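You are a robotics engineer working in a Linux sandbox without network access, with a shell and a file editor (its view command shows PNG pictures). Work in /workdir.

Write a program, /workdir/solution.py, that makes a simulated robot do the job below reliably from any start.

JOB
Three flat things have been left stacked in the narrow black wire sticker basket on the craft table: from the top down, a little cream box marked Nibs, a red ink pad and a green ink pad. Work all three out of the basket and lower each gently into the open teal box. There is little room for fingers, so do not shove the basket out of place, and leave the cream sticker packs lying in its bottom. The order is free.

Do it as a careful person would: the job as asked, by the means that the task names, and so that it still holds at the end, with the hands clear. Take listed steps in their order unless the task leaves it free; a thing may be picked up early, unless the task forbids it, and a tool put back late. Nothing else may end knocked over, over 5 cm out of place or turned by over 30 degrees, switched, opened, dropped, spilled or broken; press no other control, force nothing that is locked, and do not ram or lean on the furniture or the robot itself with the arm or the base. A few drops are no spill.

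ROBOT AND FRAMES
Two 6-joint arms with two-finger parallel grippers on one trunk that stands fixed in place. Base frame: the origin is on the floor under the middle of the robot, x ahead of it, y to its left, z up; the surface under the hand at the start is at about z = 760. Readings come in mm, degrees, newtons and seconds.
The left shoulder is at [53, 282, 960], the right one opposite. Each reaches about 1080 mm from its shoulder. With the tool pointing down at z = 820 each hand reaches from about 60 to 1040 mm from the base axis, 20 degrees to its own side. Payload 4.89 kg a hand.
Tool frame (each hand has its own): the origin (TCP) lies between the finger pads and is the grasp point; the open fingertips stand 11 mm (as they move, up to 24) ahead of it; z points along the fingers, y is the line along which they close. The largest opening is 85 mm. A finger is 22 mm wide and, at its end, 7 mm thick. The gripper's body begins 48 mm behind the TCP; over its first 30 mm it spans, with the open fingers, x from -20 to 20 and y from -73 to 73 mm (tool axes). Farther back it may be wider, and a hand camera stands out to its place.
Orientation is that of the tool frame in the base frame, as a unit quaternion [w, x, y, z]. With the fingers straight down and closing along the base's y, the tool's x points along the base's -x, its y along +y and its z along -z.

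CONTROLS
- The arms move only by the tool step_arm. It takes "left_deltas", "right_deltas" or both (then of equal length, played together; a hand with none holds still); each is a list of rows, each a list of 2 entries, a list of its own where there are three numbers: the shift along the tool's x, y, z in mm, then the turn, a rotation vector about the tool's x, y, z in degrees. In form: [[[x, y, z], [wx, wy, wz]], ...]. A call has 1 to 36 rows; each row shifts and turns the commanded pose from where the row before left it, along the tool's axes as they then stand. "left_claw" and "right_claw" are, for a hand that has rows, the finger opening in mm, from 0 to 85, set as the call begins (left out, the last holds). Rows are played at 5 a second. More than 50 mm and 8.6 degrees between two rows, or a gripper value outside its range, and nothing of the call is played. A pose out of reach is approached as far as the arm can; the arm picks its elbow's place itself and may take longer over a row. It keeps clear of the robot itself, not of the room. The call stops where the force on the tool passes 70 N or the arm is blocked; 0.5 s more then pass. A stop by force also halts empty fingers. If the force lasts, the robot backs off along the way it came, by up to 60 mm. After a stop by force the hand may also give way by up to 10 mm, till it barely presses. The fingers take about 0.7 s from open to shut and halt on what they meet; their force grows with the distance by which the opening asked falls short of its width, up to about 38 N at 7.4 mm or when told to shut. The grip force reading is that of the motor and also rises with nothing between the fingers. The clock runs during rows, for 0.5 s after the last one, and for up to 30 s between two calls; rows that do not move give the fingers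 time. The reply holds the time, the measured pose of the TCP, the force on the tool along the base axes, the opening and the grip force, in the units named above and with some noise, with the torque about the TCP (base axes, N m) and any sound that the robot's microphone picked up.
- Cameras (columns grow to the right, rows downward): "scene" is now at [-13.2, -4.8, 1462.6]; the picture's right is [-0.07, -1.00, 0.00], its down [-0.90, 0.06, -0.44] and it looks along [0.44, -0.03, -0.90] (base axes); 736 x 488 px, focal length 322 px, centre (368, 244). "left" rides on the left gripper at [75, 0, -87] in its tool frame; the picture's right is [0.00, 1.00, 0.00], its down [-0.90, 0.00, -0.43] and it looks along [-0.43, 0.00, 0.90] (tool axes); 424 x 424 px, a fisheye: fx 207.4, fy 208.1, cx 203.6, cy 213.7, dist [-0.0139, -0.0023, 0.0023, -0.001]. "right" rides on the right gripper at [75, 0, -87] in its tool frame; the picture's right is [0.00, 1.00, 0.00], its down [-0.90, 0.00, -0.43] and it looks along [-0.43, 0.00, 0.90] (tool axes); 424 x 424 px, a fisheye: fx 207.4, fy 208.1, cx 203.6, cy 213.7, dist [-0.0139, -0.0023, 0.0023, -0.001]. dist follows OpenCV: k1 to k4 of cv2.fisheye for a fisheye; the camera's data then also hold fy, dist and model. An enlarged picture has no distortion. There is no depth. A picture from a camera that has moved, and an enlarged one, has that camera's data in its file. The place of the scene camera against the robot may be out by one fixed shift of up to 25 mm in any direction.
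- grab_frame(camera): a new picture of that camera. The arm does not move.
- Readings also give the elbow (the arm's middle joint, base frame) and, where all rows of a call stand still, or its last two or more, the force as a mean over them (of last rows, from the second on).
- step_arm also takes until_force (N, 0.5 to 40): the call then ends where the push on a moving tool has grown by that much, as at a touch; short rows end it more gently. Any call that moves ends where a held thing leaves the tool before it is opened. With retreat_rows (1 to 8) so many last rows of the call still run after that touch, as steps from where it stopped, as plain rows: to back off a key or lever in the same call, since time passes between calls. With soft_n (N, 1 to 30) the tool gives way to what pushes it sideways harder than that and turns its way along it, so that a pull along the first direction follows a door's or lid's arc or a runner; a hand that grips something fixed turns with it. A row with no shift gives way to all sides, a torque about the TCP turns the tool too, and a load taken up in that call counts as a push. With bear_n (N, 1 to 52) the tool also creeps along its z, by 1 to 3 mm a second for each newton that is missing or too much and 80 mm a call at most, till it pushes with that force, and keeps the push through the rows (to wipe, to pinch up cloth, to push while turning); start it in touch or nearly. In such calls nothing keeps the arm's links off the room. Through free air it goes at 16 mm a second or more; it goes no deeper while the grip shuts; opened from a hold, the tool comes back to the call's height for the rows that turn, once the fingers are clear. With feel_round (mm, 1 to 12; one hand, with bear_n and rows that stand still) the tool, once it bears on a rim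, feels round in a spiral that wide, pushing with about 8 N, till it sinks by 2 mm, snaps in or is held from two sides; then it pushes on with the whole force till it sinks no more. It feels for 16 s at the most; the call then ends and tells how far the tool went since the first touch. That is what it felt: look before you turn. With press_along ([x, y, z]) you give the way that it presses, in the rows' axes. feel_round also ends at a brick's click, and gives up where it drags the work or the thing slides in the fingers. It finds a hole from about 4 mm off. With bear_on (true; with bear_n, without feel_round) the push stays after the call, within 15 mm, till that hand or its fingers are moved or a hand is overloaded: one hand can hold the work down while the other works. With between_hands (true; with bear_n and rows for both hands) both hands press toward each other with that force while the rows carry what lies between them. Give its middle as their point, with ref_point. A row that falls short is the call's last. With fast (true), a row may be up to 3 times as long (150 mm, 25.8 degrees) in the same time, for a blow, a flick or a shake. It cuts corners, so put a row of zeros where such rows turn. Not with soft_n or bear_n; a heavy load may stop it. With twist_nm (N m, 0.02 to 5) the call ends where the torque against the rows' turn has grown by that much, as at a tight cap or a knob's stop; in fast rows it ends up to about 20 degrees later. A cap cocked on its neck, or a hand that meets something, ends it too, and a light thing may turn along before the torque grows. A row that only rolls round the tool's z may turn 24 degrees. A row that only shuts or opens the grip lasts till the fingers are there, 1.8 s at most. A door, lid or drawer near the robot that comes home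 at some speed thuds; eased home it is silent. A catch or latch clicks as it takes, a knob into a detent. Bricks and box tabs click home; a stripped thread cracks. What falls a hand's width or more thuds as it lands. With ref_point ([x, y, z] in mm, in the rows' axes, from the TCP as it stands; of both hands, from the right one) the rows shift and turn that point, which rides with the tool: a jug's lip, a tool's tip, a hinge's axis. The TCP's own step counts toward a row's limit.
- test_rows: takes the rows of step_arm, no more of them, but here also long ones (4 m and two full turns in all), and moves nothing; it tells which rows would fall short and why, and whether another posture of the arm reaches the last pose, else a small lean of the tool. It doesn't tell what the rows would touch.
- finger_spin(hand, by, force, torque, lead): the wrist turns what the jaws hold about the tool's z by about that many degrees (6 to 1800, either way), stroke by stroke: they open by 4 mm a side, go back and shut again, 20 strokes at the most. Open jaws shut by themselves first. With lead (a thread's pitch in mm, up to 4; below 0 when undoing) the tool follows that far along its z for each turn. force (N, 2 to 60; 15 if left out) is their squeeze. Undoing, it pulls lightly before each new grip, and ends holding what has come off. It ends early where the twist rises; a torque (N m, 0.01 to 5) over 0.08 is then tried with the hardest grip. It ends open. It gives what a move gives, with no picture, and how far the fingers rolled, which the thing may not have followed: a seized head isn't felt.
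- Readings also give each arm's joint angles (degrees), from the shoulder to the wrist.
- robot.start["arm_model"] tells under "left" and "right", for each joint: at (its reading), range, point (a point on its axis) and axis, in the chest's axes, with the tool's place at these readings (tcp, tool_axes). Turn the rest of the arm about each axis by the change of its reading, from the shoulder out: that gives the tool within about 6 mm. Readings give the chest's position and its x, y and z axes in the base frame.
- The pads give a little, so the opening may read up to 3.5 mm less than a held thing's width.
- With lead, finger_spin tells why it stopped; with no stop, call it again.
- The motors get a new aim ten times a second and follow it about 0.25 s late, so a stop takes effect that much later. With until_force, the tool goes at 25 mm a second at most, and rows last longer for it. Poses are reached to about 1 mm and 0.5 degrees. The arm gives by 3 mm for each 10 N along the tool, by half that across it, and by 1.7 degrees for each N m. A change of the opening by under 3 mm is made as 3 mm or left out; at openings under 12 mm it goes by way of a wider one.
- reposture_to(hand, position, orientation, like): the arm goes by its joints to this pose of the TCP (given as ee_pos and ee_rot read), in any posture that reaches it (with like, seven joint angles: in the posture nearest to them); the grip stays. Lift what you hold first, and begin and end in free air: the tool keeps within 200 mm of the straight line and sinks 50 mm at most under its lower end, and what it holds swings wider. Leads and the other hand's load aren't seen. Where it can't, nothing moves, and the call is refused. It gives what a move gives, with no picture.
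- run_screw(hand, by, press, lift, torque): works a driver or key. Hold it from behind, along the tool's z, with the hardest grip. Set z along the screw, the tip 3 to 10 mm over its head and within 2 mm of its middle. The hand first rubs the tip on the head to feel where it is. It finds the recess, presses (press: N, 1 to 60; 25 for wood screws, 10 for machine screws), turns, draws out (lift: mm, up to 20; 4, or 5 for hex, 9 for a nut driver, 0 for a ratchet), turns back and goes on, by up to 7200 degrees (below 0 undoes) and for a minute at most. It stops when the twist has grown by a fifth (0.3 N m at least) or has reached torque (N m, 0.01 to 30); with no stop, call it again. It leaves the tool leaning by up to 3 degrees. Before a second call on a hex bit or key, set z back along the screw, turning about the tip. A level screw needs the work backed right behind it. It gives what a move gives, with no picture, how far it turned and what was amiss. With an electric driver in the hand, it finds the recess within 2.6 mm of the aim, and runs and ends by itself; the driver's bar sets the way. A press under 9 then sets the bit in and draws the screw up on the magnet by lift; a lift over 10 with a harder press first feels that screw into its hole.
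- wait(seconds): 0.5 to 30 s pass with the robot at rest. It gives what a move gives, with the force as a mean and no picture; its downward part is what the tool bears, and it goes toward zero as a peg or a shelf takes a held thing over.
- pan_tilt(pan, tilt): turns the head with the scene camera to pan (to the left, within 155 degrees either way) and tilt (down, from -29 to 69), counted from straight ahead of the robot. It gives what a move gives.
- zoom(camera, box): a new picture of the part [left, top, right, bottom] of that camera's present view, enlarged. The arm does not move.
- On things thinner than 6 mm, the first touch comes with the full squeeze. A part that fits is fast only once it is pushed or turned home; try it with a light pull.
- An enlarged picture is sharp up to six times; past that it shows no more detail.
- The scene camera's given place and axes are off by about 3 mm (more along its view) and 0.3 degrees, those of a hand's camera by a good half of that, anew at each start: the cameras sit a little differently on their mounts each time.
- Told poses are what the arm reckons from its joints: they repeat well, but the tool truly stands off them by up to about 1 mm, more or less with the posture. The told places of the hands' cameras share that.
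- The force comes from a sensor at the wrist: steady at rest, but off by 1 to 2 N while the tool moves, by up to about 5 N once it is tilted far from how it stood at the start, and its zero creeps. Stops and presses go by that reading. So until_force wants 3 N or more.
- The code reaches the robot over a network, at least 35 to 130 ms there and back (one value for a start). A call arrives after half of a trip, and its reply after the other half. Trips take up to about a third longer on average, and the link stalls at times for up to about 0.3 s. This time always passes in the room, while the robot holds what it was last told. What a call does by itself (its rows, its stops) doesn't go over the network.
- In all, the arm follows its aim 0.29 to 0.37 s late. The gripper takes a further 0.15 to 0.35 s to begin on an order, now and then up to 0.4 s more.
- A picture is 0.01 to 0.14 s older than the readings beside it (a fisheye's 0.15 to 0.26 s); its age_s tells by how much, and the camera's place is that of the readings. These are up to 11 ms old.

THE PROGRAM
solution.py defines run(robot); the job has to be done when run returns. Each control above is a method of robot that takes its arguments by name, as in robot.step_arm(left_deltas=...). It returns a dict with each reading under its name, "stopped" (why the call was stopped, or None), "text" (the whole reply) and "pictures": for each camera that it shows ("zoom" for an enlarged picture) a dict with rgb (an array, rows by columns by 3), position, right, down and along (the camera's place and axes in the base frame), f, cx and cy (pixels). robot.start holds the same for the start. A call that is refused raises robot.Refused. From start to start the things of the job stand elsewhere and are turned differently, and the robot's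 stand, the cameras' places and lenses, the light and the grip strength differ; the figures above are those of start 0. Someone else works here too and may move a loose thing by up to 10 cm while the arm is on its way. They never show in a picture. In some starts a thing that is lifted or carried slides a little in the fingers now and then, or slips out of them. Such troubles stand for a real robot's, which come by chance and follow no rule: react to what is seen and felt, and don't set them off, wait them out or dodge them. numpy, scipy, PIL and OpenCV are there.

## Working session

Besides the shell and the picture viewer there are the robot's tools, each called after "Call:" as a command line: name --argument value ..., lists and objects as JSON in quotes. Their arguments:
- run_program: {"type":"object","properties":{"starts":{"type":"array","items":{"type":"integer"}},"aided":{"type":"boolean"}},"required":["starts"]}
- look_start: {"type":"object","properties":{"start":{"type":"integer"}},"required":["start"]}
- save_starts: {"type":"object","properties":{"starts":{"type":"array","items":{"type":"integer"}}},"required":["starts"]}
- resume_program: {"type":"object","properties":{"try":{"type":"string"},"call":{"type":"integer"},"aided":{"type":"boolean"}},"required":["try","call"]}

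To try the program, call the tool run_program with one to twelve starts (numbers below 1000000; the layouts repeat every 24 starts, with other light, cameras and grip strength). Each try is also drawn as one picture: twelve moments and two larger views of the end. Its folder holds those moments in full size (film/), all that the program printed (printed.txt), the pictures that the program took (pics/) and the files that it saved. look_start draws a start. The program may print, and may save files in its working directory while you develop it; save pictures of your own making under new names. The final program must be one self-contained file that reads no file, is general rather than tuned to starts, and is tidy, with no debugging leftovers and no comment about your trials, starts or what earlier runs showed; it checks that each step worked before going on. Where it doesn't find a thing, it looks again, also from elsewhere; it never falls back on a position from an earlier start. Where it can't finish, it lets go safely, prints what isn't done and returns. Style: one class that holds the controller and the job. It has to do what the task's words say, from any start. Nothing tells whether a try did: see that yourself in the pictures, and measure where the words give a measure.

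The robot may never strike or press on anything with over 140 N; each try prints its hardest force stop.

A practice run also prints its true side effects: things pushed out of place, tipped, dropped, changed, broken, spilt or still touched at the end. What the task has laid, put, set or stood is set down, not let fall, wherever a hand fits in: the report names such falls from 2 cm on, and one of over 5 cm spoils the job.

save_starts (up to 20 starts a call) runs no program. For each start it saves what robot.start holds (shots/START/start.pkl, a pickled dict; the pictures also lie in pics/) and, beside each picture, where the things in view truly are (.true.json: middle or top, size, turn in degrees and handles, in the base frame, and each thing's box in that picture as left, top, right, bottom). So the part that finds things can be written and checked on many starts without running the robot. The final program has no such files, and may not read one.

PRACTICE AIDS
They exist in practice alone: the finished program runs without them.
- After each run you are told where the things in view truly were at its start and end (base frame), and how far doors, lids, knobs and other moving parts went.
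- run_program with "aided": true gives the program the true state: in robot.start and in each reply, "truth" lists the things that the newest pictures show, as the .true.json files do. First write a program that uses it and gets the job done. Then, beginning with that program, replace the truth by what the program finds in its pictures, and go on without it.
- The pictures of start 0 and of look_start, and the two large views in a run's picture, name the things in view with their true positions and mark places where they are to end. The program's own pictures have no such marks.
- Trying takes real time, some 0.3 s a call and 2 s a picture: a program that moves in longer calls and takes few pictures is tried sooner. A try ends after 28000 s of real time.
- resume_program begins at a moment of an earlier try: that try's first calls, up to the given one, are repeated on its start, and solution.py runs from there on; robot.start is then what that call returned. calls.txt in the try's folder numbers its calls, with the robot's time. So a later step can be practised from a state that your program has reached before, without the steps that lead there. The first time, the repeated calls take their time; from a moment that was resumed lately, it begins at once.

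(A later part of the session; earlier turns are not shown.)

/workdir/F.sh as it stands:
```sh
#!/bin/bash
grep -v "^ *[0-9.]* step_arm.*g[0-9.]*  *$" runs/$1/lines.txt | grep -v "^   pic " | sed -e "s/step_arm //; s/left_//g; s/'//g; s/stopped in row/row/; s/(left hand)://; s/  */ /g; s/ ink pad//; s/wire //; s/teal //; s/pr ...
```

Call:
run_program --starts '[1,3,5,8,10,11]' --aided true

```text
start 1: the program ran to its end; ended at 213 s after 138 calls; force stops 0; side effects: red pad was dropped, not set down; red ink pad was let fall 8 cm into its place; picture: runs/020_start1/film.png
truly, at the start (base frame, mm): tin of nibs middle [370.0, 130.0, 830.0], turned 90.0 degrees; open gift box middle [422.0, -86.0, 800.0], turned -94.0 degrees; red ink pad middle [370.0, 130.0, 814.0], turned -180.0 degrees; green ink pad middle [370.0, 130.0, 799.0], turned -180.0 degrees; thick notebook middle [655.0, -35.0, 877.0], turned 100.0 degrees; corner rounder lever middle [404.0, -404.0, 1082.0], turned to -0.0 degrees (shut 0.0, open 82.0); sage notebook middle [620.0, 129.0, 864.0], turned 128.0 degrees; sage notebook middle [610.0, 121.0, 864.0], turned 128.0 degrees; sage notebook middle [600.0, 114.0, 864.0], turned 128.0 degrees; box of push pins middle [510.0, 160.0, 787.0], turned 95.0 degrees; corner rounder ram middle [422.0, -450.0, 987.0], slid to -0.0 (shut 0.0, open 70.0); wire easel middle [611.0, 122.0, 825.0], turned 128.0 degrees; wire basket middle [375.0, 125.0, 795.0], turned 90.0 degrees; sticker pack middle [375.0, 125.0, 785.0], turned 90.0 degrees; corner rounder die middle [422.0, -450.0, 872.0], slid to -0.0 (shut 0.0, open 34.0); sticker pack middle [375.0, 125.0, 771.0], turned 88.0 degrees
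truly, at the end (base frame, mm): open gift box middle [423.0, -84.0, 800.0], turned -94.0 degrees; red ink pad middle [394.0, -61.0, 787.0], turned 67.0 degrees; green ink pad middle [428.0, -86.0, 799.0], turned 101.0 degrees; sage notebook middle [600.0, 114.0, 864.0], turned 128.0 degrees; wire basket middle [375.0, 128.0, 795.0], turned 90.0 degrees; sticker pack middle [375.0, 130.0, 785.0], turned 90.0 degrees; thick notebook middle [655.0, -35.0, 877.0], turned 100.0 degrees; sage notebook middle [610.0, 121.0, 864.0], turned 128.0 degrees; sticker pack middle [375.0, 130.0, 771.0], turned 88.0 degrees; sage notebook middle [620.0, 129.0, 864.0], turned 128.0 degrees; box of push pins middle [510.0, 160.0, 787.0], turned 95.0 degrees; corner rounder lever middle [404.0, -404.0, 1082.0], turned to -0.0 degrees (shut 0.0, open 82.0); wire easel middle [611.0, 122.0, 825.0], turned 128.0 degrees; corner rounder ram middle [422.0, -450.0, 987.0], slid to -0.0 (shut 0.0, open 70.0); eyelet setter lever middle [394.0, -634.0, 1068.0], turned to -0.0 degrees (shut 0.0, open 82.0); eyelet setter ram middle [412.0, -680.0, 987.0], slid to -0.0 (shut 0.0, open 70.0)
truly, parts that move: corner rounder lever turns from 0 (shut) to 82 (open) degrees: -0 at the start, -0 to -0 on the way, -0 at the end; corner rounder ram slides from 0 (shut) to 70 (open) mm: -0 at the start, -0 to -0 on the way, -0 at the end; corner rounder die slides from 0 (shut) to 34 (open) mm: -0 at the start, -0 to -0 on the way, -0 at the end; eyelet setter lever turns from 0 (shut) to 82 (open) degrees: -0 at the start, -0 to -0 on the way, -0 at the end; eyelet setter ram slides from 0 (shut) to 70 (open) mm: -0 at the start, -0 to -0 on the way, -0 at the end
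red ink pad: it slipped from the fingers; looking again
red ink pad: it slipped from the fingers; looking again
green ink pad: it slipped from the fingers; looking again
green ink pad: it slipped from the fingers; looking again
All three things lie in the teal box.
t 212.7 | t | r INJ@[408. -28.] | r LEFT@[417. -55. 888.] | g INJ@[403.  -8.] | g INJ@[403. -27.] | g

start 3: the program ran to its end; ended at 258 s after 158 calls; force stops 0; side effects: none; picture: runs/020_start3/film.png
truly, at the start (base frame, mm): tin of nibs middle [320.0, 130.0, 830.0], turned 90.0 degrees; open gift box middle [412.0, -163.0, 800.0], turned 90.0 degrees; red ink pad middle [320.0, 130.0, 814.0], turned -180.0 degrees; green ink pad middle [320.0, 130.0, 799.0], turned -180.0 degrees; sage notebook middle [570.0, 129.0, 864.0], turned 128.0 degrees; sage notebook middle [560.0, 121.0, 864.0], turned 128.0 degrees; sage notebook middle [550.0, 114.0, 864.0], turned 128.0 degrees; box of push pins middle [460.0, 160.0, 787.0], turned 95.0 degrees; memo pad middle [700.0, -390.0, 764.0], turned 86.0 degrees; wire easel middle [560.0, 122.0, 825.0], turned 128.0 degrees; thick notebook middle [605.0, -35.0, 877.0], turned 100.0 degrees; corner rounder lever middle [354.0, -404.0, 1082.0], turned to -0.0 degrees (shut 0.0, open 82.0); corner rounder ram middle [372.0, -450.0, 987.0], slid to -0.0 (shut 0.0, open 70.0); memo pad middle [710.0, -500.0, 764.0], turned 89.0 degrees; wire basket middle [325.0, 125.0, 795.0], turned 90.0 degrees; sticker pack middle [325.0, 125.0, 785.0], turned 90.0 degrees
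truly, at the end (base frame, mm): tin of nibs middle [414.0, -164.0, 772.0], turned 14.0 degrees; open gift box middle [413.0, -161.0, 800.0], turned 90.0 degrees; red ink pad middle [412.0, -166.0, 787.0], turned 105.0 degrees; green ink pad middle [414.0, -162.0, 802.0], turned 105.0 degrees; thick notebook middle [605.0, -35.0, 877.0], turned 100.0 degrees; sage notebook middle [550.0, 114.0, 864.0], turned 128.0 degrees; sage notebook middle [560.0, 121.0, 864.0], turned 128.0 degrees; sage notebook middle [570.0, 129.0, 864.0], turned 128.0 degrees; corner rounder lever middle [354.0, -404.0, 1082.0], turned to -0.0 degrees (shut 0.0, open 82.0); wire basket middle [326.0, 130.0, 795.0], turned 92.0 degrees; sticker pack middle [326.0, 131.0, 785.0], turned 91.0 degrees; sticker pack middle [326.0, 131.0, 771.0], turned 89.0 degrees; box of push pins middle [460.0, 160.0, 787.0], turned 95.0 degrees; wire easel middle [560.0, 122.0, 825.0], turned 128.0 degrees; corner rounder ram middle [372.0, -450.0, 987.0], slid to -0.0 (shut 0.0, open 70.0); corner rounder die middle [373.0, -450.0, 872.0], slid to -0.0 (shut 0.0, open 34.0)
truly, parts that move: corner rounder lever turns from 0 (shut) to 82 (open) degrees: -0 at the start, -0 to -0 on the way, -0 at the end; corner rounder ram slides from 0 (shut) to 70 (open) mm: -0 at the start, -0 to -0 on the way, -0 at the end; corner rounder die slides from 0 (shut) to 34 (open) mm: -0 at the start, -0 to -0 on the way, -0 at the end; eyelet setter lever turns from 0 (shut) to 82 (open) degrees: -0 at the start, -0 to -0 on the way, -0 at the end
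red ink pad: it slipped from the fingers; looking again
red ink pad: it slipped from the fingers; looking again
green ink pad: it slipped from the fingers; looking again
green ink pad: it slipped from the fingers; looking again
All three things lie in the teal box.
t 257.5 | t | r INJ@[331.  96.] | r INJ@[352.  38.] | r | g INJ@[390. -89.] | g INJ@[ 405. -134.] | g

start 5: the program ran to its end; ended at 271 s after 181 calls; force stops 0; side effects: none; picture: runs/020_start5/film.png
truly, at the start (base frame, mm): tin of nibs middle [320.0, 130.0, 830.0], turned 90.0 degrees; open gift box middle [350.0, -90.0, 800.0], turned 30.0 degrees; red ink pad middle [320.0, 130.0, 814.0], turned -180.0 degrees; green ink pad middle [320.0, 130.0, 799.0], turned -180.0 degrees; thick notebook middle [605.0, -35.0, 877.0], turned 100.0 degrees; corner rounder lever middle [354.0, -404.0, 1082.0], turned to -0.0 degrees (shut 0.0, open 82.0); sage notebook middle [570.0, 129.0, 864.0], turned 128.0 degrees; sage notebook middle [560.0, 121.0, 864.0], turned 128.0 degrees; corner rounder ram middle [372.0, -450.0, 987.0], slid to -0.0 (shut 0.0, open 70.0); sage notebook middle [550.0, 114.0, 864.0], turned 128.0 degrees; corner rounder die middle [372.0, -450.0, 872.0], slid to -0.0 (shut 0.0, open 34.0); box of push pins middle [460.0, 160.0, 787.0], turned 95.0 degrees; wire easel middle [561.0, 122.0, 825.0], turned 128.0 degrees; memo pad middle [700.0, -390.0, 764.0], turned 86.0 degrees; corner rounder middle [369.0, -450.0, 869.0], turned 90.0 degrees
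truly, at the end (base frame, mm): tin of nibs middle [368.0, -109.0, 772.0], turned -6.0 degrees; open gift box middle [372.0, -107.0, 800.0], turned 23.0 degrees; red ink pad middle [367.0, -106.0, 787.0], turned -82.0 degrees; green ink pad middle [371.0, -107.0, 802.0], turned -76.0 degrees; thick notebook middle [605.0, -35.0, 877.0], turned 100.0 degrees; sage notebook middle [550.0, 114.0, 864.0], turned 128.0 degrees; wire basket middle [325.0, 127.0, 795.0], turned 90.0 degrees; sticker pack middle [326.0, 128.0, 785.0], turned 90.0 degrees; sage notebook middle [560.0, 121.0, 864.0], turned 128.0 degrees; sticker pack middle [326.0, 128.0, 771.0], turned 88.0 degrees; sage notebook middle [570.0, 129.0, 864.0], turned 128.0 degrees; box of push pins middle [460.0, 160.0, 787.0], turned 95.0 degrees; wire easel middle [561.0, 122.0, 825.0], turned 128.0 degrees; corner rounder lever middle [354.0, -404.0, 1082.0], turned to -0.0 degrees (shut 0.0, open 82.0); corner rounder ram middle [372.0, -450.0, 987.0], slid to -0.0 (shut 0.0, open 70.0); eyelet setter lever middle [344.0, -634.0, 1068.0], turned to -0.0 degrees (shut 0.0, open 82.0)
truly, parts that move: corner rounder lever turns from 0 (shut) to 82 (open) degrees: -0 at the start, -0 to -0 on the way, -0 at the end; corner rounder ram slides from 0 (shut) to 70 (open) mm: -0 at the start, -0 to -0 on the way, -0 at the end; corner rounder die slides from 0 (shut) to 34 (open) mm: -0 at the start, -0 to -0 on the way, -0 at the end; eyelet setter lever turns from 0 (shut) to 82 (open) degrees: -0 at the start, -0 to -0 on the way, -0 at the end
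red ink pad: it slipped from the fingers; looking again
red ink pad: it slipped from the fingers; looking again
green ink pad: it slipped from the fingers; looking again
green ink pad: it slipped from the fingers; looking again
green ink pad: the fingers did not close on it; looking again
All three things lie in the teal box.
t 270.9 | t | r INJ@[327.  57.] | r INJ@[344. -43.] | r | g INJ@[326.  63.] | g INJ@[336.   3.] | g | g

start 8: the program ran to its end; ended at 331 s after 213 calls; force stops 0; side effects: red pad was dropped, not set down; red ink pad was let fall 9 cm into its place; picture: runs/020_start8/film.png
truly, at the start (base frame, mm): tin of nibs middle [320.0, 130.0, 830.0], turned 90.0 degrees; open gift box middle [437.0, -229.0, 800.0], turned -119.0 degrees; red ink pad middle [320.0, 130.0, 814.0], turned -180.0 degrees; green ink pad middle [320.0, 130.0, 799.0], turned -180.0 degrees; sage notebook middle [570.0, 129.0, 864.0], turned 128.0 degrees; sage notebook middle [560.0, 121.0, 864.0], turned 128.0 degrees; sage notebook middle [550.0, 114.0, 864.0], turned 128.0 degrees; corner rounder lever middle [354.0, -404.0, 1082.0], turned to -0.0 degrees (shut 0.0, open 82.0); corner rounder ram middle [372.0, -450.0, 987.0], slid to -0.0 (shut 0.0, open 70.0); wire easel middle [560.0, 122.0, 825.0], turned 128.0 degrees; box of push pins middle [460.0, 160.0, 787.0], turned 95.0 degrees; thick notebook middle [605.0, -35.0, 877.0], turned 100.0 degrees; corner rounder die middle [373.0, -450.0, 872.0], slid to -0.0 (shut 0.0, open 34.0); memo pad middle [700.0, -390.0, 764.0], turned 86.0 degrees; corner rounder middle [369.0, -450.0, 869.0], turned 90.0 degrees; memo pad middle [710.0, -500.0, 764.0], turned 89.0 degrees
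truly, at the end (base frame, mm): tin of nibs middle [435.0, -274.0, 772.0], turned 11.0 degrees; open gift box middle [436.0, -229.0, 800.0], turned -120.0 degrees; red ink pad middle [421.0, -186.0, 771.0], turned 61.0 degrees; green ink pad middle [407.0, -237.0, 787.0], turned -166.0 degrees; corner rounder lever middle [354.0, -404.0, 1082.0], turned to -0.0 degrees (shut 0.0, open 82.0); thick notebook middle [605.0, -35.0, 877.0], turned 100.0 degrees; corner rounder ram middle [372.0, -450.0, 987.0], slid to -0.0 (shut 0.0, open 70.0); corner rounder die middle [373.0, -450.0, 872.0], slid to -0.0 (shut 0.0, open 34.0); sage notebook middle [550.0, 114.0, 864.0], turned 128.0 degrees; corner rounder middle [369.0, -450.0, 869.0], turned 90.0 degrees; sage notebook middle [560.0, 121.0, 864.0], turned 128.0 degrees; sage notebook middle [570.0, 129.0, 864.0], turned 128.0 degrees; wire basket middle [321.0, 115.0, 795.0], turned 90.0 degrees; sticker pack middle [320.0, 117.0, 785.0], turned 90.0 degrees; sticker pack middle [320.0, 117.0, 771.0], turned 87.0 degrees; wire easel middle [560.0, 122.0, 825.0], turned 128.0 degrees
truly, parts that move: corner rounder lever turns from 0 (shut) to 82 (open) degrees: -0 at the start, -0 to -0 on the way, -0 at the end; corner rounder ram slides from 0 (shut) to 70 (open) mm: -0 at the start, -0 to -0 on the way, -0 at the end; corner rounder die slides from 0 (shut) to 34 (open) mm: -0 at the start, -0 to -0 on the way, -0 at the end; eyelet setter lever turns from 0 (shut) to 82 (open) degrees: -0 at the start, -0 to -0 on the way, -0 at the end; eyelet setter die slides from 0 (shut) to 34 (open) mm: -0 at the start, -0 to -0 on the way, -0 at the end; eyelet setter ram slides from 0 (shut) to 70 (open) mm: -0 at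 the start, -0 to -0 on the way, -0 at the end
red ink pad: it slipped from the fingers; looking again
red ink pad: it is no longer where it was; looking again
red ink pad: it slipped from the fingers; looking again
green ink pad: it slipped from the fingers; looking again
green ink pad: a finger met something on the way down; looking again
green ink pad: a finger met something on the way down; looking again
green ink pad: a finger met something on the way down; looking again
green ink pad: it slipped from the fingers; looking again
All three things lie in the teal box.
t 330.7 | t | r INJ@[364. -15.] | r INJ@[ 433. -174.] | g INJ@[318. 130.] | g INJ@[352.  37.] | g

start 10: the program ran to its end; ended at 226 s after 144 calls; force stops 0; side effects: red pad was dropped, not set down; red ink pad was let fall 12 cm into its place; picture: runs/020_start10/film.png
truly, at the start (base frame, mm): tin of nibs middle [320.0, 130.0, 830.0], turned 90.0 degrees; open gift box middle [402.0, -86.0, 800.0], turned 21.0 degrees; red ink pad middle [320.0, 130.0, 814.0], turned -180.0 degrees; green ink pad middle [320.0, 130.0, 799.0], turned -180.0 degrees; thick notebook middle [605.0, -35.0, 877.0], turned 100.0 degrees; corner rounder lever middle [354.0, -404.0, 1082.0], turned to -0.0 degrees (shut 0.0, open 82.0); sage notebook middle [550.0, 114.0, 864.0], turned 128.0 degrees; sage notebook middle [560.0, 121.0, 864.0], turned 128.0 degrees; sage notebook middle [570.0, 129.0, 864.0], turned 128.0 degrees; corner rounder ram middle [372.0, -450.0, 987.0], slid to -0.0 (shut 0.0, open 70.0); box of push pins middle [460.0, 160.0, 787.0], turned 95.0 degrees; wire easel middle [561.0, 122.0, 825.0], turned 128.0 degrees; corner rounder die middle [372.0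, -450.0, 872.0], slid to -0.0 (shut 0.0, open 34.0); memo pad middle [700.0, -390.0, 764.0], turned 86.0 degrees; corner rounder middle [369.0, -450.0, 869.0], turned 90.0 degrees; wire basket middle [325.0, 125.0, 795.0], turned 90.0 degrees
truly, at the end (base frame, mm): tin of nibs middle [402.0, -87.0, 772.0], turned 15.0 degrees; open gift box middle [401.0, -87.0, 800.0], turned 21.0 degrees; red ink pad middle [356.0, -93.0, 787.0], turned -69.0 degrees; green ink pad middle [387.0, -93.0, 802.0], turned 105.0 degrees; thick notebook middle [605.0, -35.0, 877.0], turned 100.0 degrees; sage notebook middle [550.0, 114.0, 864.0], turned 128.0 degrees; sage notebook middle [560.0, 121.0, 864.0], turned 128.0 degrees; wire basket middle [325.0, 125.0, 795.0], turned 90.0 degrees; sticker pack middle [325.0, 124.0, 785.0], turned 90.0 degrees; sage notebook middle [570.0, 129.0, 864.0], turned 128.0 degrees; sticker pack middle [325.0, 124.0, 771.0], turned 88.0 degrees; box of push pins middle [460.0, 160.0, 787.0], turned 95.0 degrees; wire easel middle [561.0, 122.0, 825.0], turned 128.0 degrees; corner rounder lever middle [354.0, -404.0, 1082.0], turned to -0.0 degrees (shut 0.0, open 82.0); corner rounder ram middle [372.0, -450.0, 987.0], slid to -0.0 (shut 0.0, open 70.0); eyelet setter lever middle [344.0, -634.0, 1068.0], turned to -0.0 degrees (shut 0.0, open 82.0)
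truly, parts that move: corner rounder lever turns from 0 (shut) to 82 (open) degrees: -0 at the start, -0 to -0 on the way, -0 at the end; corner rounder ram slides from 0 (shut) to 70 (open) mm: -0 at the start, -0 to -0 on the way, -0 at the end; corner rounder die slides from 0 (shut) to 34 (open) mm: -0 at the start, -0 to -0 on the way, -0 at the end; eyelet setter lever turns from 0 (shut) to 82 (open) degrees: -0 at the start, -0 to -0 on the way, -0 at the end
red ink pad: it slipped from the fingers; looking again
red ink pad: it slipped from the fingers; looking again
green ink pad: it slipped from the fingers; looking again
green ink pad: it slipped from the fingers; looking again
All three things lie in the teal box.
t 226.3 | t | r INJ@[345.  60.] | r INJ@[370.  -5.] | g INJ@[320. 129.] | g INJ@[329. 101.] | g

start 11: the program ran to its end; ended at 262 s after 171 calls; force stops 0; side effects: none; picture: runs/020_start11/film.png
truly, at the start (base frame, mm): tin of nibs middle [370.0, 130.0, 830.0], turned 90.0 degrees; open gift box middle [410.0, -109.0, 800.0], turned -98.0 degrees; red ink pad middle [370.0, 130.0, 814.0], turned -180.0 degrees; green ink pad middle [370.0, 130.0, 799.0], turned -180.0 degrees; sage notebook middle [620.0, 129.0, 864.0], turned 128.0 degrees; sage notebook middle [610.0, 121.0, 864.0], turned 128.0 degrees; sage notebook middle [600.0, 114.0, 864.0], turned 128.0 degrees; corner rounder lever middle [404.0, -404.0, 1082.0], turned to -0.0 degrees (shut 0.0, open 82.0); box of push pins middle [510.0, 160.0, 787.0], turned 95.0 degrees; wire easel middle [611.0, 122.0, 825.0], turned 128.0 degrees; thick notebook middle [655.0, -35.0, 877.0], turned 100.0 degrees; corner rounder ram middle [422.0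, -450.0, 987.0], slid to -0.0 (shut 0.0, open 70.0); wire basket middle [375.0, 125.0, 795.0], turned 90.0 degrees; sticker pack middle [375.0, 125.0, 785.0], turned 90.0 degrees; corner rounder die middle [422.0, -450.0, 872.0], slid to -0.0 (shut 0.0, open 34.0); sticker pack middle [375.0, 125.0, 771.0], turned 88.0 degrees
truly, at the end (base frame, mm): tin of nibs middle [404.0, -103.0, 772.0], turned 15.0 degrees; open gift box middle [410.0, -111.0, 800.0], turned -97.0 degrees; red ink pad middle [409.0, -106.0, 787.0], turned 105.0 degrees; green ink pad middle [411.0, -109.0, 802.0], turned 105.0 degrees; thick notebook middle [655.0, -35.0, 877.0], turned 100.0 degrees; wire basket middle [375.0, 125.0, 795.0], turned 90.0 degrees; sticker pack middle [377.0, 129.0, 785.0], turned 91.0 degrees; sage notebook middle [600.0, 114.0, 864.0], turned 128.0 degrees; sticker pack middle [376.0, 126.0, 771.0], turned 88.0 degrees; sage notebook middle [610.0, 121.0, 864.0], turned 128.0 degrees; corner rounder lever middle [404.0, -404.0, 1082.0], turned to -0.0 degrees (shut 0.0, open 82.0); sage notebook middle [620.0, 129.0, 864.0], turned 128.0 degrees; box of push pins middle [510.0, 160.0, 787.0], turned 95.0 degrees; corner rounder ram middle [422.0, -450.0, 987.0], slid to -0.0 (shut 0.0, open 70.0); wire easel middle [611.0, 122.0, 825.0], turned 128.0 degrees; eyelet setter lever middle [394.0, -634.0, 1068.0], turned to -0.0 degrees (shut 0.0, open 82.0)
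truly, parts that move: corner rounder lever turns from 0 (shut) to 82 (open) degrees: -0 at the start, -0 to -0 on the way, -0 at the end; corner rounder ram slides from 0 (shut) to 70 (open) mm: -0 at the start, -0 to -0 on the way, -0 at the end; corner rounder die slides from 0 (shut) to 34 (open) mm: -0 at the start, -0 to -0 on the way, -0 at the end; eyelet setter lever turns from 0 (shut) to 82 (open) degrees: -0 at the start, -0 to -0 on the way, -0 at the end; eyelet setter ram slides from 0 (shut) to 70 (open) mm: -0 at the start, -0 to -0 on the way, -0 at the end
red ink pad: it slipped from the fingers; looking again
red ink pad: it slipped from the fingers; looking again
green ink pad: it slipped from the fingers; looking again
green ink pad: it slipped from the fingers; looking again
All three things lie in the teal box.
t 261.6 | t slide8@876 slide4@790 | r INJ@[384.  36.] | r INJ@[392. -25.] | r | g INJ@[380.  69.] | g INJ@[387.  70.] | g slide5@888
```

```bash
cd /workdir && grep -l "LEFT\|slipped" runs/*/printed.txt | while read f; do echo "$f: $(tail -1 $f | cut -c1-200)"; done; ./F.sh 020_start1 | grep -v "find_holder basket" | sed -n '/INJ\|injected/,$p' | head -24 | cut -c1-160
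```

```text
runs/013_start11/printed.txt: t 129.4 | t | r LEFT@[400. -52. 871.]o18.0
runs/013_start3/printed.txt: t 131.0 | t | r slide8@872 | g LEFT@[338.  75. 872.]o9.2 | g
runs/015_start0/printed.txt: t 188.3 | t | r LEFT@[425. -63. 873.] | r | g
runs/018_start1/printed.txt: t 182.0 | t INJ@[369. 132.] | t slide4@871 | r INJ@[376. 112.] | r | g INJ@[406. -17.]
runs/018_start2/printed.txt: t 344.3 | t INJ@[387. 118.] | t | t LEFT@[397.  81. 873.] LEFT@[408.  92. 905.] | g LEFT@[405.  56. 873.] | g LEFT@[399. 144. 890.] | g LEFT@[404. 147. 887.] | g slide7@889
runs/018_start4/printed.txt: t 252.2 | t INJ@[384. -99.] | r INJ@[379.  -9.] | r | g INJ@[ 388. -149.]
runs/018_start5/printed.txt: t 201.1 | t INJ@[335.   1.] | t | r INJ@[320. 118.] | r | g INJ@[316. 132.] | g
runs/018_start6/printed.txt: t 223.0 | t INJ@[384. -10.] | t | r INJ@[318. 131.] | r | g INJ@[ 375. -108.] | g
runs/018_start7/printed.txt: t 656.2 | t INJ@[349.  47.] | t | r INJ@[384. -68.] | r | g INJ@[ 408. -140.] | r
runs/019_start10/printed.txt: t 315.0 | t INJ@[376. -18.] | t INJ@[373. -60.] | t INJ@[372. -62.] | t
runs/019_start5/printed.txt: t 433.4 | t INJ@[334.   5.] | r | g | t INJ@[327. -13.] | t INJ@[377. -92.]
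runs/019_start7/printed.txt: t 253.1 | t INJ@[388. -74.] | t INJ@[356.   1.] | t INJ@[352.  10.] | t | r | g
runs/019_start8/printed.txt: t 227.9 | t INJ@[386. -85.] | t INJ@[ 406. -149.] | t INJ@[ 390. -178.] | t | r | g
runs/019_start9/printed.txt: t 327.3 | t INJ@[ 387. -135.] | t INJ@[ 376. -153.] | r | r | g
runs/020_start1/printed.txt: t 212.7 | t | r INJ@[408. -28.] | r LEFT@[417. -55. 888.] | g INJ@[403.  -8.] | g INJ@[403. -27.] | g
runs/020_start10/printed.txt: t 226.3 | t | r INJ@[345.  60.] | r INJ@[370.  -5.] | g INJ@[320. 129.] | g INJ@[329. 101.] | g
runs/020_start11/printed.txt: t 261.6 | t slide8@876 slide4@790 | r INJ@[384.  36.] | r INJ@[392. -25.] | r | g INJ@[380.  69.] | g INJ@[387.  70.] | g slide5@888
runs/020_start3/printed.txt: t 257.5 | t | r INJ@[331.  96.] | r INJ@[352.  38.] | r | g INJ@[390. -89.] | g INJ@[ 405. -134.] | g
runs/020_start5/printed.txt: t 270.9 | t | r INJ@[327.  57.] | r INJ@[344. -43.] | r | g INJ@[326.  63.] | g INJ@[336.   3.] | g | g
runs/020_start8/printed.txt: t 330.7 | t | r INJ@[364. -15.] | r INJ@[ 433. -174.] | g INJ@[318. 130.] | g INJ@[352.  37.] | g
 86.9 {deltas: 12} -> [417.6, -69.2, 933.7] F[0.1, 0.9, -0.2] o0.0 g28.4 injected 
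 find_thing red = (B[416.2 -54.7 816.5] y107.8 t39 up[0.63 0.01 0.78] red ink pad) s0.84 T[418, -58, 816] y108 t37 [0.35s]
 find_holder box = B[421.4 -83.9 801.1] y86.2 t0 up[0. 0. 1.] T[422, -86, 800] y-94 t0 [0.07s]
 plan_grip red = G[416.1 -54.7 816.3] y-72 z[ 0.17 -0.47 0.87] w72.0 o82.0 [0.01s]
 fit red = (0.89 B[417.9 -54. 816.5] y107.3 t39 up[0.63 0.01 0.78]) [0.03s]
 103.7 {deltas: 3, claw: 0.0} -> [417.0, -55.0, 816.6] F[0.2, -0.9, -0.7] o72.1 g39.6 rel[ 1. -3. -0.6] tilt37
 pick red = None [0.04s]
 plan_rest red = G[423.5 -64.4 793.4] y-90 z[0. 0. 1.] w72.0 o81.0 [0.07s]
 105.5 {deltas: 10} -> [417.2, -54.8, 887.8] F[0.0, 0.3, -0.8] o48.3 g2.0 row 4 the held t 
 107.2 wait {seconds: 1} -> [417.6, -55.0, 887.7] F[-0.3, 0.0, -0.8] o0.0 g31.8 
 find_thing red = (B[394.2 -59.3 783.9] y66.2 t0 up[-0. -0. 1.] red ink pad) s0.84 T[394, -60, 787] y66 t6 [0.30s]
 find_holder box = B[423. -82.4 801.1] y-3.7 t0 up[0. 0. 1.] T[423, -85, 800] y-94 t0 [0.06s]
 122.4 {deltas: 24, until_force: 3} -> [393.7, -59.8, 818.8] F[0.4, 0.4, 1.2] o20.4 g0.1 row 22 the force 
 touch red = 794.41 [0.01s]
 plan_grip red = None [0.01s]
 find_thing green = (B[370.3 134.3 795.2] y0.3 t0 up[-0. -0. 1.] green ink pad) s0.90 T[370, 132, 799] y-180 t0 [0.29s]
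 136.0 {deltas: 20, until_force: 3} -> [371.3, 134.9, 831.1] F[0.1, 0.5, 0.4] o19.7 g0.2 row 18 the force 
 touch green = 806.71 [0.01s]
 plan_grip green = G[370.3 134.3 807.5] y0 z[-0. 0. 1.] w72.0 o79.0 [0.00s]
 fit green = (0.68 B[369.8 133.8 799.2] y-0.0 t0 up[-0. -0. 1.]) [0.03s]
 146.0 {deltas: 3, claw: 0.0} -> [369.9, 134.2, 807.7] F[0.4, 0.5, 0.9] o72.1 g39.1 rel[ 0.1 -0.2 -8.7] tilt0
 pick green = None [0.04s]
 plan_rest green = G[422.9 -82.1 810.3] y-75 z[-0. 0. 1.] w72.0 o81.0 [0.09s]
 154.0 {deltas: 13} -> [403.3, -9.1, 932.6] F[0.4, 0.5, 0.0] o0.0 g28.9 injected 
```

```bash
cd /workdir && cat runs/013_start11/printed.txt; grep -n "LEFT\|left the\|held t" runs/013_start11/lines.txt | cut -c1-220; sed -n '/held t/,$p' runs/013_start11/lines.txt | cut -c1-170 | head -14; tail -3 runs/013_start11/calls.txt; grep -n " 9[0-9]\.[0-9] s\| 10[0-9]\.[0-9] s" runs/013_start11/calls.txt | head -20
```

```text
red ink pad: the thing slipped; looking again
green ink pad: there is no room for the fingers; looking again
green ink pad: there is no room for the fingers; looking again
green ink pad: there is no room for the fingers; looking again
green ink pad: there is no room for the fingers; looking again
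green ink pad: there is no room for the fingers; looking again
green ink pad: there is no room for the fingers; looking again
green ink pad: there is no room for the fingers; looking again
green ink pad: there is no room for the fingers; looking again
Not in the teal box: red ink pad, green ink pad
t 129.4 | t | r LEFT@[400. -52. 871.]o18.0
86:  69.8 step_arm {'left_deltas': 9} -> [400.0, -52.2, 871.3] F[-0.6, 0.4, 0.0] o18.0 g1.5 stopped in row 8 (left hand): the held t 
  69.8 step_arm {'left_deltas': 9} -> [400.0, -52.2, 871.3] F[-0.6, 0.4, 0.0] o18.0 g1.5 stopped in row 8 (left hand): the held t 
  71.3 wait {'seconds': 1} -> [400.0, -52.1, 871.3] F[-0.6, 0.1, 0.0] o0.0 g23.7  
  72.5 step_arm {'left_deltas': 2} -> [400.0, -51.9, 929.9] F[-0.1, 0.0, -0.1] o0.0 g23.8  
  74.1 step_arm {'left_deltas': 1, 'left_claw': 85.0} -> [430.2, -52.0, 929.5] F[-0.1, -0.3, 0.3] o85.2 g0.1  
   pic 15
   detect red ink pad = None [0.15s]
  75.4 step_arm {'left_deltas': 2, 'left_claw': 85.0} -> [422.6, 6.4, 980.4] F[0.4, 0.3, 0.0] o85.2 g0.0  
   pic 16
   detect red ink pad = B[355.6 149.7 570.5] y88.6 t0 [0.14s]
  77.3 step_arm {'left_deltas': 5, 'left_claw': 85.0} -> [354.9, 149.4, 901.0] F[-0.3, -0.8, 0.1] o85.2 g0.1  
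   pic 17
   fit red ink pad = (0.0 B[355.4 150.  569.6] y88.4 t0) [0.04s]
  78.4 step_arm {'left_deltas': 1} -> [354.5, 149.3, 930.8] F[-0.4, 0.2, -0.3] o85.2 g0.0  
  79.5 step_arm {'left_deltas': 2, 'left_claw': 85.0} -> [404.4, 123.3, 980.8] F[-0.2, -0.1, 0.0] o85.2 g0.0  
119 127.2 s wait
120 128.1 s step_arm
121 129.4 s step_arm
73:73 90.0 s step_arm
74:74 90.1 s grab_frame
75:75 91.4 s step_arm
76:76 91.4 s grab_frame
77:77 93.0 s wait
78:78 94.0 s step_arm
79:79 94.9 s step_arm
80:80 95.0 s grab_frame
81:81 96.2 s step_arm
82:82 96.3 s grab_frame
83:83 97.9 s wait
84:84 98.9 s step_arm
85:85 99.8 s step_arm
86:86 99.8 s grab_frame
87:87 101.1 s step_arm
88:88 101.2 s grab_frame
89:89 102.8 s wait
90:90 103.8 s step_arm
91:91 104.7 s step_arm
92:92 104.8 s grab_frame
```

```bash
cd /workdir && grep -n " 7[1-3]\.[0-9] s" runs/013_start11/calls.txt; cat > solution.py <<'E'
def run(robot):
    robot.wait(seconds=2)
E
```

```text
52:52 71.3 s wait
53:53 72.5 s step_arm
```

Call:
resume_program --try "013_start11" --call 53 --aided true

```text
start 11: the program ran to its end; ended at 75 s after 1 calls; force stops 0; side effects: none; picture: runs/021_start11/film.png
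truly, at the start (base frame, mm): tin of nibs middle [370.0, 130.0, 830.0], turned 90.0 degrees; open gift box middle [410.0, -109.0, 800.0], turned -98.0 degrees; red ink pad middle [370.0, 130.0, 814.0], turned -180.0 degrees; green ink pad middle [370.0, 130.0, 799.0], turned -180.0 degrees; sage notebook middle [620.0, 129.0, 864.0], turned 128.0 degrees; sage notebook middle [610.0, 121.0, 864.0], turned 128.0 degrees; sage notebook middle [600.0, 114.0, 864.0], turned 128.0 degrees; corner rounder lever middle [404.0, -404.0, 1082.0], turned to -0.0 degrees (shut 0.0, open 82.0); box of push pins middle [510.0, 160.0, 787.0], turned 95.0 degrees; wire easel middle [611.0, 122.0, 825.0], turned 128.0 degrees; thick notebook middle [655.0, -35.0, 877.0], turned 100.0 degrees; corner rounder ram middle [422.0, -450.0, 987.0], slid to -0.0 (shut 0.0, open 70.0); wire basket middle [375.0, 125.0, 795.0], turned 90.0 degrees; sticker pack middle [375.0, 125.0, 785.0], turned 90.0 degrees; corner rounder die middle [422.0, -450.0, 872.0], slid to -0.0 (shut 0.0, open 34.0); sticker pack middle [375.0, 125.0, 771.0], turned 88.0 degrees
truly, at the end (base frame, mm): tin of nibs middle [411.0, -109.0, 772.0], turned 82.0 degrees; open gift box middle [410.0, -109.0, 800.0], turned -98.0 degrees; red ink pad middle [386.0, 77.0, 825.0], turned -179.0 degrees; green ink pad middle [371.0, 142.0, 799.0], turned -178.0 degrees; wire basket middle [375.0, 122.0, 795.0], turned 90.0 degrees; sticker pack middle [376.0, 129.0, 785.0], turned 92.0 degrees; sticker pack middle [376.0, 127.0, 771.0], turned 88.0 degrees; thick notebook middle [655.0, -35.0, 877.0], turned 100.0 degrees; sage notebook middle [600.0, 114.0, 864.0], turned 128.0 degrees; box of push pins middle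 [510.0, 160.0, 787.0], turned 95.0 degrees; sage notebook middle [610.0, 121.0, 864.0], turned 128.0 degrees; sage notebook middle [620.0, 129.0, 864.0], turned 128.0 degrees; corner rounder lever middle [404.0, -404.0, 1082.0], turned to -0.0 degrees (shut 0.0, open 82.0); wire easel middle [611.0, 122.0, 825.0], turned 128.0 degrees; corner rounder ram middle [422.0, -450.0, 987.0], slid to -0.0 (shut 0.0, open 70.0); eyelet setter lever middle [394.0, -634.0, 1068.0], turned to -0.0 degrees (shut 0.0, open 82.0)
truly, parts that move: corner rounder lever turns from 0 (shut) to 82 (open) degrees: -0 at the start, -0 to -0 on the way, -0 at the end; corner rounder ram slides from 0 (shut) to 70 (open) mm: -0 at the start, -0 to -0 on the way, -0 at the end; corner rounder die slides from 0 (shut) to 34 (open) mm: -0 at the start, -0 to -0 on the way, -0 at the end; eyelet setter lever turns from 0 (shut) to 82 (open) degrees: -0 at the start, -0 to -0 on the way, -0 at the end; eyelet setter ram slides from 0 (shut) to 70 (open) mm: -0 at the start, -0 to -0 on the way, -0 at the end
```

```bash
cd /workdir && for r in 020_start3 020_start5 020_start11 020_start10 020_start8 019_start7 018_start6 018_start1; do echo == $r; ./F.sh $r | grep -A1 "injected\|held t" | grep -v "^--" | grep -v " wait " | sed -e 's/{deltas.*-> //; s/F\[.*injected/inj/; s/.*find_thing \([a-zA-Z]*\).* T\[/   \1 T[/; s/\[[0-9.]*s\]//' | paste -sd' ' | cut -c1-420; done
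```

```text
== 020_start3
 87.3 [332.0, 92.7, 936.0] inj     red T[332, 100, 828] y106 t14   111.2 [357.7, 17.4, 942.0] inj     red T[349, 7, 767] y89 t0   189.0 [392.5, -95.6, 935.6] inj     green T[394, -94, 836] y104 t47   215.2 [403.1, -129.0, 963.6] inj     green T[407, -137, 802] y95 t0 
== 020_start5
 81.4 [332.4, 21.4, 934.3] inj     red T[327, 78, 832] y90 t21   111.9 [347.0, -54.2, 941.3] inj     red T[342, -42, 818] y-63 t41   173.8 [326.2, 63.2, 934.4] inj     green T[326, 102, 820] y90 t25   202.4 [335.8, 1.6, 949.0] inj     green T[325, 17, 844] y111 t8 
== 020_start11
 86.6 [385.9, 23.6, 937.0] inj     red T[381, 37, 841] y101 t7   114.1 [396.9, -48.5, 937.0] inj     red T[394, -44, 814] y108 t90   181.6 [383.0, 49.5, 935.8] inj     green T[382, 119, 799] y90 t0   220.8 [387.8, 58.8, 936.8] inj     green T[387, 101, 820] y90 t25 
== 020_start10
 87.1 [354.8, 36.9, 933.8] inj     red T[355, 33, 806] y90 t56   115.1 [369.8, 4.8, 964.7] inj     red T[356, -92, 783] y-72 t157   158.3 [319.9, 128.7, 918.0] inj     green T[320, 129, 799] y180 t0   189.7 [335.3, 75.9, 933.2] inj     green T[331, 105, 820] y102 t23 
== 020_start8
 87.3 [372.9, -40.7, 934.5] inj     red T[370, -42, 767] y102 t0   152.0 [433.0, -180.7, 936.0] inj     red T[422, -186, 771] y61 t0   188.0 [318.0, 130.6, 934.5] inj     green T[334, 125, 799] y101 t0   291.0 [358.0, 18.8, 934.5] inj     green T[365, 18, 810] y-52 t90 
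== 019_start7
 46.6 [400.5, -109.9, 933.7] inj     Nibs T[393, -29, 768] y28 t180   111.7 [355.3, 0.5, 948.6] inj     Nibs T[352, 7, 768] y28 t180   136.1 [358.2, -4.9, 917.5] inj     Nibs T[352, 4, 768] y28 t180 
== 018_start6
 45.6 [401.4, -45.9, 934.1] inj   112.3 [318.3, 131.1, 942.3] inj   177.4 [375.9, -109.4, 938.0] inj 
== 018_start1
 45.5 [369.0, 131.6, 930.8] inj   110.7 [385.0, 70.9, 932.6] inj   171.4 [411.1, -42.5, 935.0] inj 
```

```bash
cd /workdir && grep -n " 14[3-9]\.[0-9] s" runs/019_start8/calls.txt; tail -1 runs/019_start8/calls.txt;  grep -n " 4[0-9]\.[0-9] s\| 5[0-2]\.[0-9] s" runs/019_start8/calls.txt
```

```text
93:93 143.9 s step_arm
94:94 145.4 s step_arm
95:95 146.9 s step_arm
96:96 149.6 s step_arm
97:97 149.7 s grab_frame
156 227.9 s step_arm
26:26 40.5 s step_arm
27:27 43.6 s step_arm
28:28 45.6 s step_arm
29:29 46.7 s step_arm
30:30 48.8 s step_arm
31:31 51.5 s step_arm
32:32 51.6 s grab_frame
33:33 52.9 s step_arm
```

Call:
resume_program --try "019_start8" --call 96 --aided false

```text
start 8: the program ran to its end; ended at 152 s after 1 calls; force stops 0; side effects: gift box open was pushed out of place; tin of nibs was dropped, not set down; tin of nibs was let fall 9 cm into its place; picture: runs/022_start8/film.png
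truly, at the start (base frame, mm): tin of nibs middle [320.0, 130.0, 830.0], turned 90.0 degrees; open gift box middle [437.0, -229.0, 800.0], turned -119.0 degrees; red ink pad middle [320.0, 130.0, 814.0], turned -180.0 degrees; green ink pad middle [320.0, 130.0, 799.0], turned -180.0 degrees; sage notebook middle [570.0, 129.0, 864.0], turned 128.0 degrees; sage notebook middle [560.0, 121.0, 864.0], turned 128.0 degrees; sage notebook middle [550.0, 114.0, 864.0], turned 128.0 degrees; corner rounder lever middle [354.0, -404.0, 1082.0], turned to -0.0 degrees (shut 0.0, open 82.0); corner rounder ram middle [372.0, -450.0, 987.0], slid to -0.0 (shut 0.0, open 70.0); wire easel middle [560.0, 122.0, 825.0], turned 128.0 degrees; box of push pins middle [460.0, 160.0, 787.0], turned 95.0 degrees; thick notebook middle [605.0, -35.0, 877.0], turned 100.0 degrees; corner rounder die middle [373.0, -450.0, 872.0], slid to -0.0 (shut 0.0, open 34.0); memo pad middle [700.0, -390.0, 764.0], turned 86.0 degrees; corner rounder middle [369.0, -450.0, 869.0], turned 90.0 degrees; memo pad middle [710.0, -500.0, 764.0], turned 89.0 degrees
truly, at the end (base frame, mm): tin of nibs middle [373.0, -191.0, 772.0], turned -75.0 degrees; open gift box middle [374.0, -191.0, 800.0], turned -119.0 degrees; red ink pad middle [320.0, 130.0, 814.0], turned 180.0 degrees; green ink pad middle [320.0, 130.0, 799.0], turned 180.0 degrees; thick notebook middle [605.0, -35.0, 877.0], turned 100.0 degrees; corner rounder lever middle [354.0, -404.0, 1082.0], turned to -0.0 degrees (shut 0.0, open 82.0); corner rounder ram middle [372.0, -450.0, 987.0], slid to -0.0 (shut 0.0, open 70.0); corner rounder die middle [373.0, -450.0, 872.0], slid to -0.0 (shut 0.0, open 34.0); corner rounder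 middle [369.0, -450.0, 869.0], turned 90.0 degrees; sage notebook middle [550.0, 114.0, 864.0], turned 128.0 degrees; sage notebook middle [560.0, 121.0, 864.0], turned 128.0 degrees; wire basket middle [325.0, 125.0, 795.0], turned 90.0 degrees; sticker pack middle [325.0, 125.0, 785.0], turned 90.0 degrees; sage notebook middle [570.0, 129.0, 864.0], turned 128.0 degrees; sticker pack middle [325.0, 125.0, 771.0], turned 88.0 degrees; wire easel middle [560.0, 122.0, 825.0], turned 128.0 degrees
truly, parts that move: corner rounder lever turns from 0 (shut) to 82 (open) degrees: -0 at the start, -0 to -0 on the way, -0 at the end; corner rounder ram slides from 0 (shut) to 70 (open) mm: -0 at the start, -0 to -0 on the way, -0 at the end; corner rounder die slides from 0 (shut) to 34 (open) mm: -0 at the start, -0 to -0 on the way, -0 at the end; eyelet setter lever turns from 0 (shut) to 82 (open) degrees: -0 at the start, -0 to -0 on the way, -0 at the end
```

Call:
resume_program --try "019_start8" --call 27

```text
start 8: the program ran to its end; ended at 46 s after 1 calls; force stops 0; side effects: tin of nibs is still touched; picture: runs/023_start8/film.png
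truly, at the start (base frame, mm): tin of nibs middle [320.0, 130.0, 830.0], turned 90.0 degrees; open gift box middle [437.0, -229.0, 800.0], turned -119.0 degrees; red ink pad middle [320.0, 130.0, 814.0], turned -180.0 degrees; green ink pad middle [320.0, 130.0, 799.0], turned -180.0 degrees; sage notebook middle [570.0, 129.0, 864.0], turned 128.0 degrees; sage notebook middle [560.0, 121.0, 864.0], turned 128.0 degrees; sage notebook middle [550.0, 114.0, 864.0], turned 128.0 degrees; corner rounder lever middle [354.0, -404.0, 1082.0], turned to -0.0 degrees (shut 0.0, open 82.0); corner rounder ram middle [372.0, -450.0, 987.0], slid to -0.0 (shut 0.0, open 70.0); wire easel middle [560.0, 122.0, 825.0], turned 128.0 degrees; box of push pins middle [460.0, 160.0, 787.0], turned 95.0 degrees; thick notebook middle [605.0, -35.0, 877.0], turned 100.0 degrees; corner rounder die middle [373.0, -450.0, 872.0], slid to -0.0 (shut 0.0, open 34.0); memo pad middle [700.0, -390.0, 764.0], turned 86.0 degrees; corner rounder middle [369.0, -450.0, 869.0], turned 90.0 degrees; memo pad middle [710.0, -500.0, 764.0], turned 89.0 degrees
truly, at the end (base frame, mm): tin of nibs middle [386.0, -87.0, 867.0], turned 15.0 degrees; open gift box middle [437.0, -229.0, 800.0], turned -119.0 degrees; red ink pad middle [320.0, 130.0, 814.0], turned 180.0 degrees; green ink pad middle [320.0, 130.0, 799.0], turned 180.0 degrees; thick notebook middle [605.0, -35.0, 877.0], turned 100.0 degrees; wire basket middle [325.0, 125.0, 795.0], turned 90.0 degrees; sticker pack middle [325.0, 125.0, 785.0], turned 90.0 degrees; sticker pack middle [325.0, 125.0, 771.0], turned 88.0 degrees; sage notebook middle [550.0, 114.0, 864.0], turned 128.0 degrees; sage notebook middle [560.0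, 121.0, 864.0], turned 128.0 degrees; box of push pins middle [460.0, 160.0, 787.0], turned 95.0 degrees; sage notebook middle [570.0, 129.0, 864.0], turned 128.0 degrees; wire easel middle [560.0, 122.0, 825.0], turned 128.0 degrees; corner rounder lever middle [354.0, -404.0, 1082.0], turned to -0.0 degrees (shut 0.0, open 82.0); corner rounder die middle [373.0, -450.0, 872.0], slid to -0.0 (shut 0.0, open 34.0); corner rounder middle [369.0, -450.0, 869.0], turned 90.0 degrees
truly, parts that move: corner rounder lever turns from 0 (shut) to 82 (open) degrees: -0 at the start, -0 to -0 on the way, -0 at the end; corner rounder ram slides from 0 (shut) to 70 (open) mm: -0 at the start, -0 to -0 on the way, -0 at the end; corner rounder die slides from 0 (shut) to 34 (open) mm: -0 at the start, -0 to -0 on the way, -0 at the end; eyelet setter lever turns from 0 (shut) to 82 (open) degrees: -0 at the start, -0 to -0 on the way, -0 at the end
```

```bash
cd /workdir && tail -1 runs/018_start6/calls.txt; grep -n " 4[0-9]\.[0-9] s" runs/018_start6/calls.txt
```

```text
158 223.0 s step_arm
26:26 41.1 s step_arm
27:27 42.4 s step_arm
28:28 43.5 s step_arm
29:29 45.6 s step_arm
30:30 47.1 s wait
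31:31 49.4 s step_arm
32:32 49.5 s grab_frame
```

Call:
resume_program --try "018_start6" --call 158

```text
start 6: the program ran to its end; ended at 226 s after 1 calls; force stops 0; side effects: none; picture: runs/024_start6/film.png
truly, at the start (base frame, mm): tin of nibs middle [320.0, 130.0, 830.0], turned 90.0 degrees; open gift box middle [452.0, -147.0, 800.0], turned 16.0 degrees; red ink pad middle [320.0, 130.0, 814.0], turned -180.0 degrees; green ink pad middle [320.0, 130.0, 799.0], turned -180.0 degrees; thick notebook middle [605.0, -35.0, 877.0], turned 100.0 degrees; corner rounder lever middle [354.0, -404.0, 1082.0], turned to -0.0 degrees (shut 0.0, open 82.0); sage notebook middle [570.0, 129.0, 864.0], turned 128.0 degrees; sage notebook middle [560.0, 121.0, 864.0], turned 128.0 degrees; sage notebook middle [550.0, 114.0, 864.0], turned 128.0 degrees; corner rounder ram middle [372.0, -450.0, 987.0], slid to -0.0 (shut 0.0, open 70.0); box of push pins middle [460.0, 160.0, 787.0], turned 95.0 degrees; memo pad middle [700.0, -390.0, 764.0], turned 86.0 degrees; corner rounder die middle [372.0, -450.0, 872.0], slid to -0.0 (shut 0.0, open 34.0); wire easel middle [561.0, 122.0, 825.0], turned 128.0 degrees; corner rounder middle [369.0, -450.0, 869.0], turned 90.0 degrees; wire basket middle [325.0, 125.0, 795.0], turned 90.0 degrees
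truly, at the end (base frame, mm): tin of nibs middle [400.0, -209.0, 772.0], turned 15.0 degrees; open gift box middle [401.0, -207.0, 800.0], turned 16.0 degrees; red ink pad middle [400.0, -209.0, 787.0], turned 105.0 degrees; green ink pad middle [401.0, -208.0, 802.0], turned -75.0 degrees; thick notebook middle [605.0, -35.0, 877.0], turned 100.0 degrees; corner rounder lever middle [354.0, -404.0, 1082.0], turned to -0.0 degrees (shut 0.0, open 82.0); corner rounder ram middle [372.0, -450.0, 987.0], slid to -0.0 (shut 0.0, open 70.0); sage notebook middle [550.0, 114.0, 864.0], turned 128.0 degrees; corner rounder die middle [372.0, -450.0, 872.0], slid to -0.0 (shut 0.0, open 34.0); sage notebook middle [560.0, 121.0, 864.0], turned 128.0 degrees; sage notebook middle [570.0, 129.0, 864.0], turned 128.0 degrees; wire basket middle [325.0, 126.0, 795.0], turned 90.0 degrees; sticker pack middle [325.0, 127.0, 785.0], turned 90.0 degrees; corner rounder middle [369.0, -450.0, 869.0], turned 90.0 degrees; sticker pack middle [325.0, 128.0, 771.0], turned 88.0 degrees; box of push pins middle [460.0, 160.0, 787.0], turned 95.0 degrees
truly, parts that move: corner rounder lever turns from 0 (shut) to 82 (open) degrees: -0 at the start, -0 to -0 on the way, -0 at the end; corner rounder ram slides from 0 (shut) to 70 (open) mm: -0 at the start, -0 to -0 on the way, -0 at the end; corner rounder die slides from 0 (shut) to 34 (open) mm: -0 at the start, -0 to -0 on the way, -0 at the end
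```

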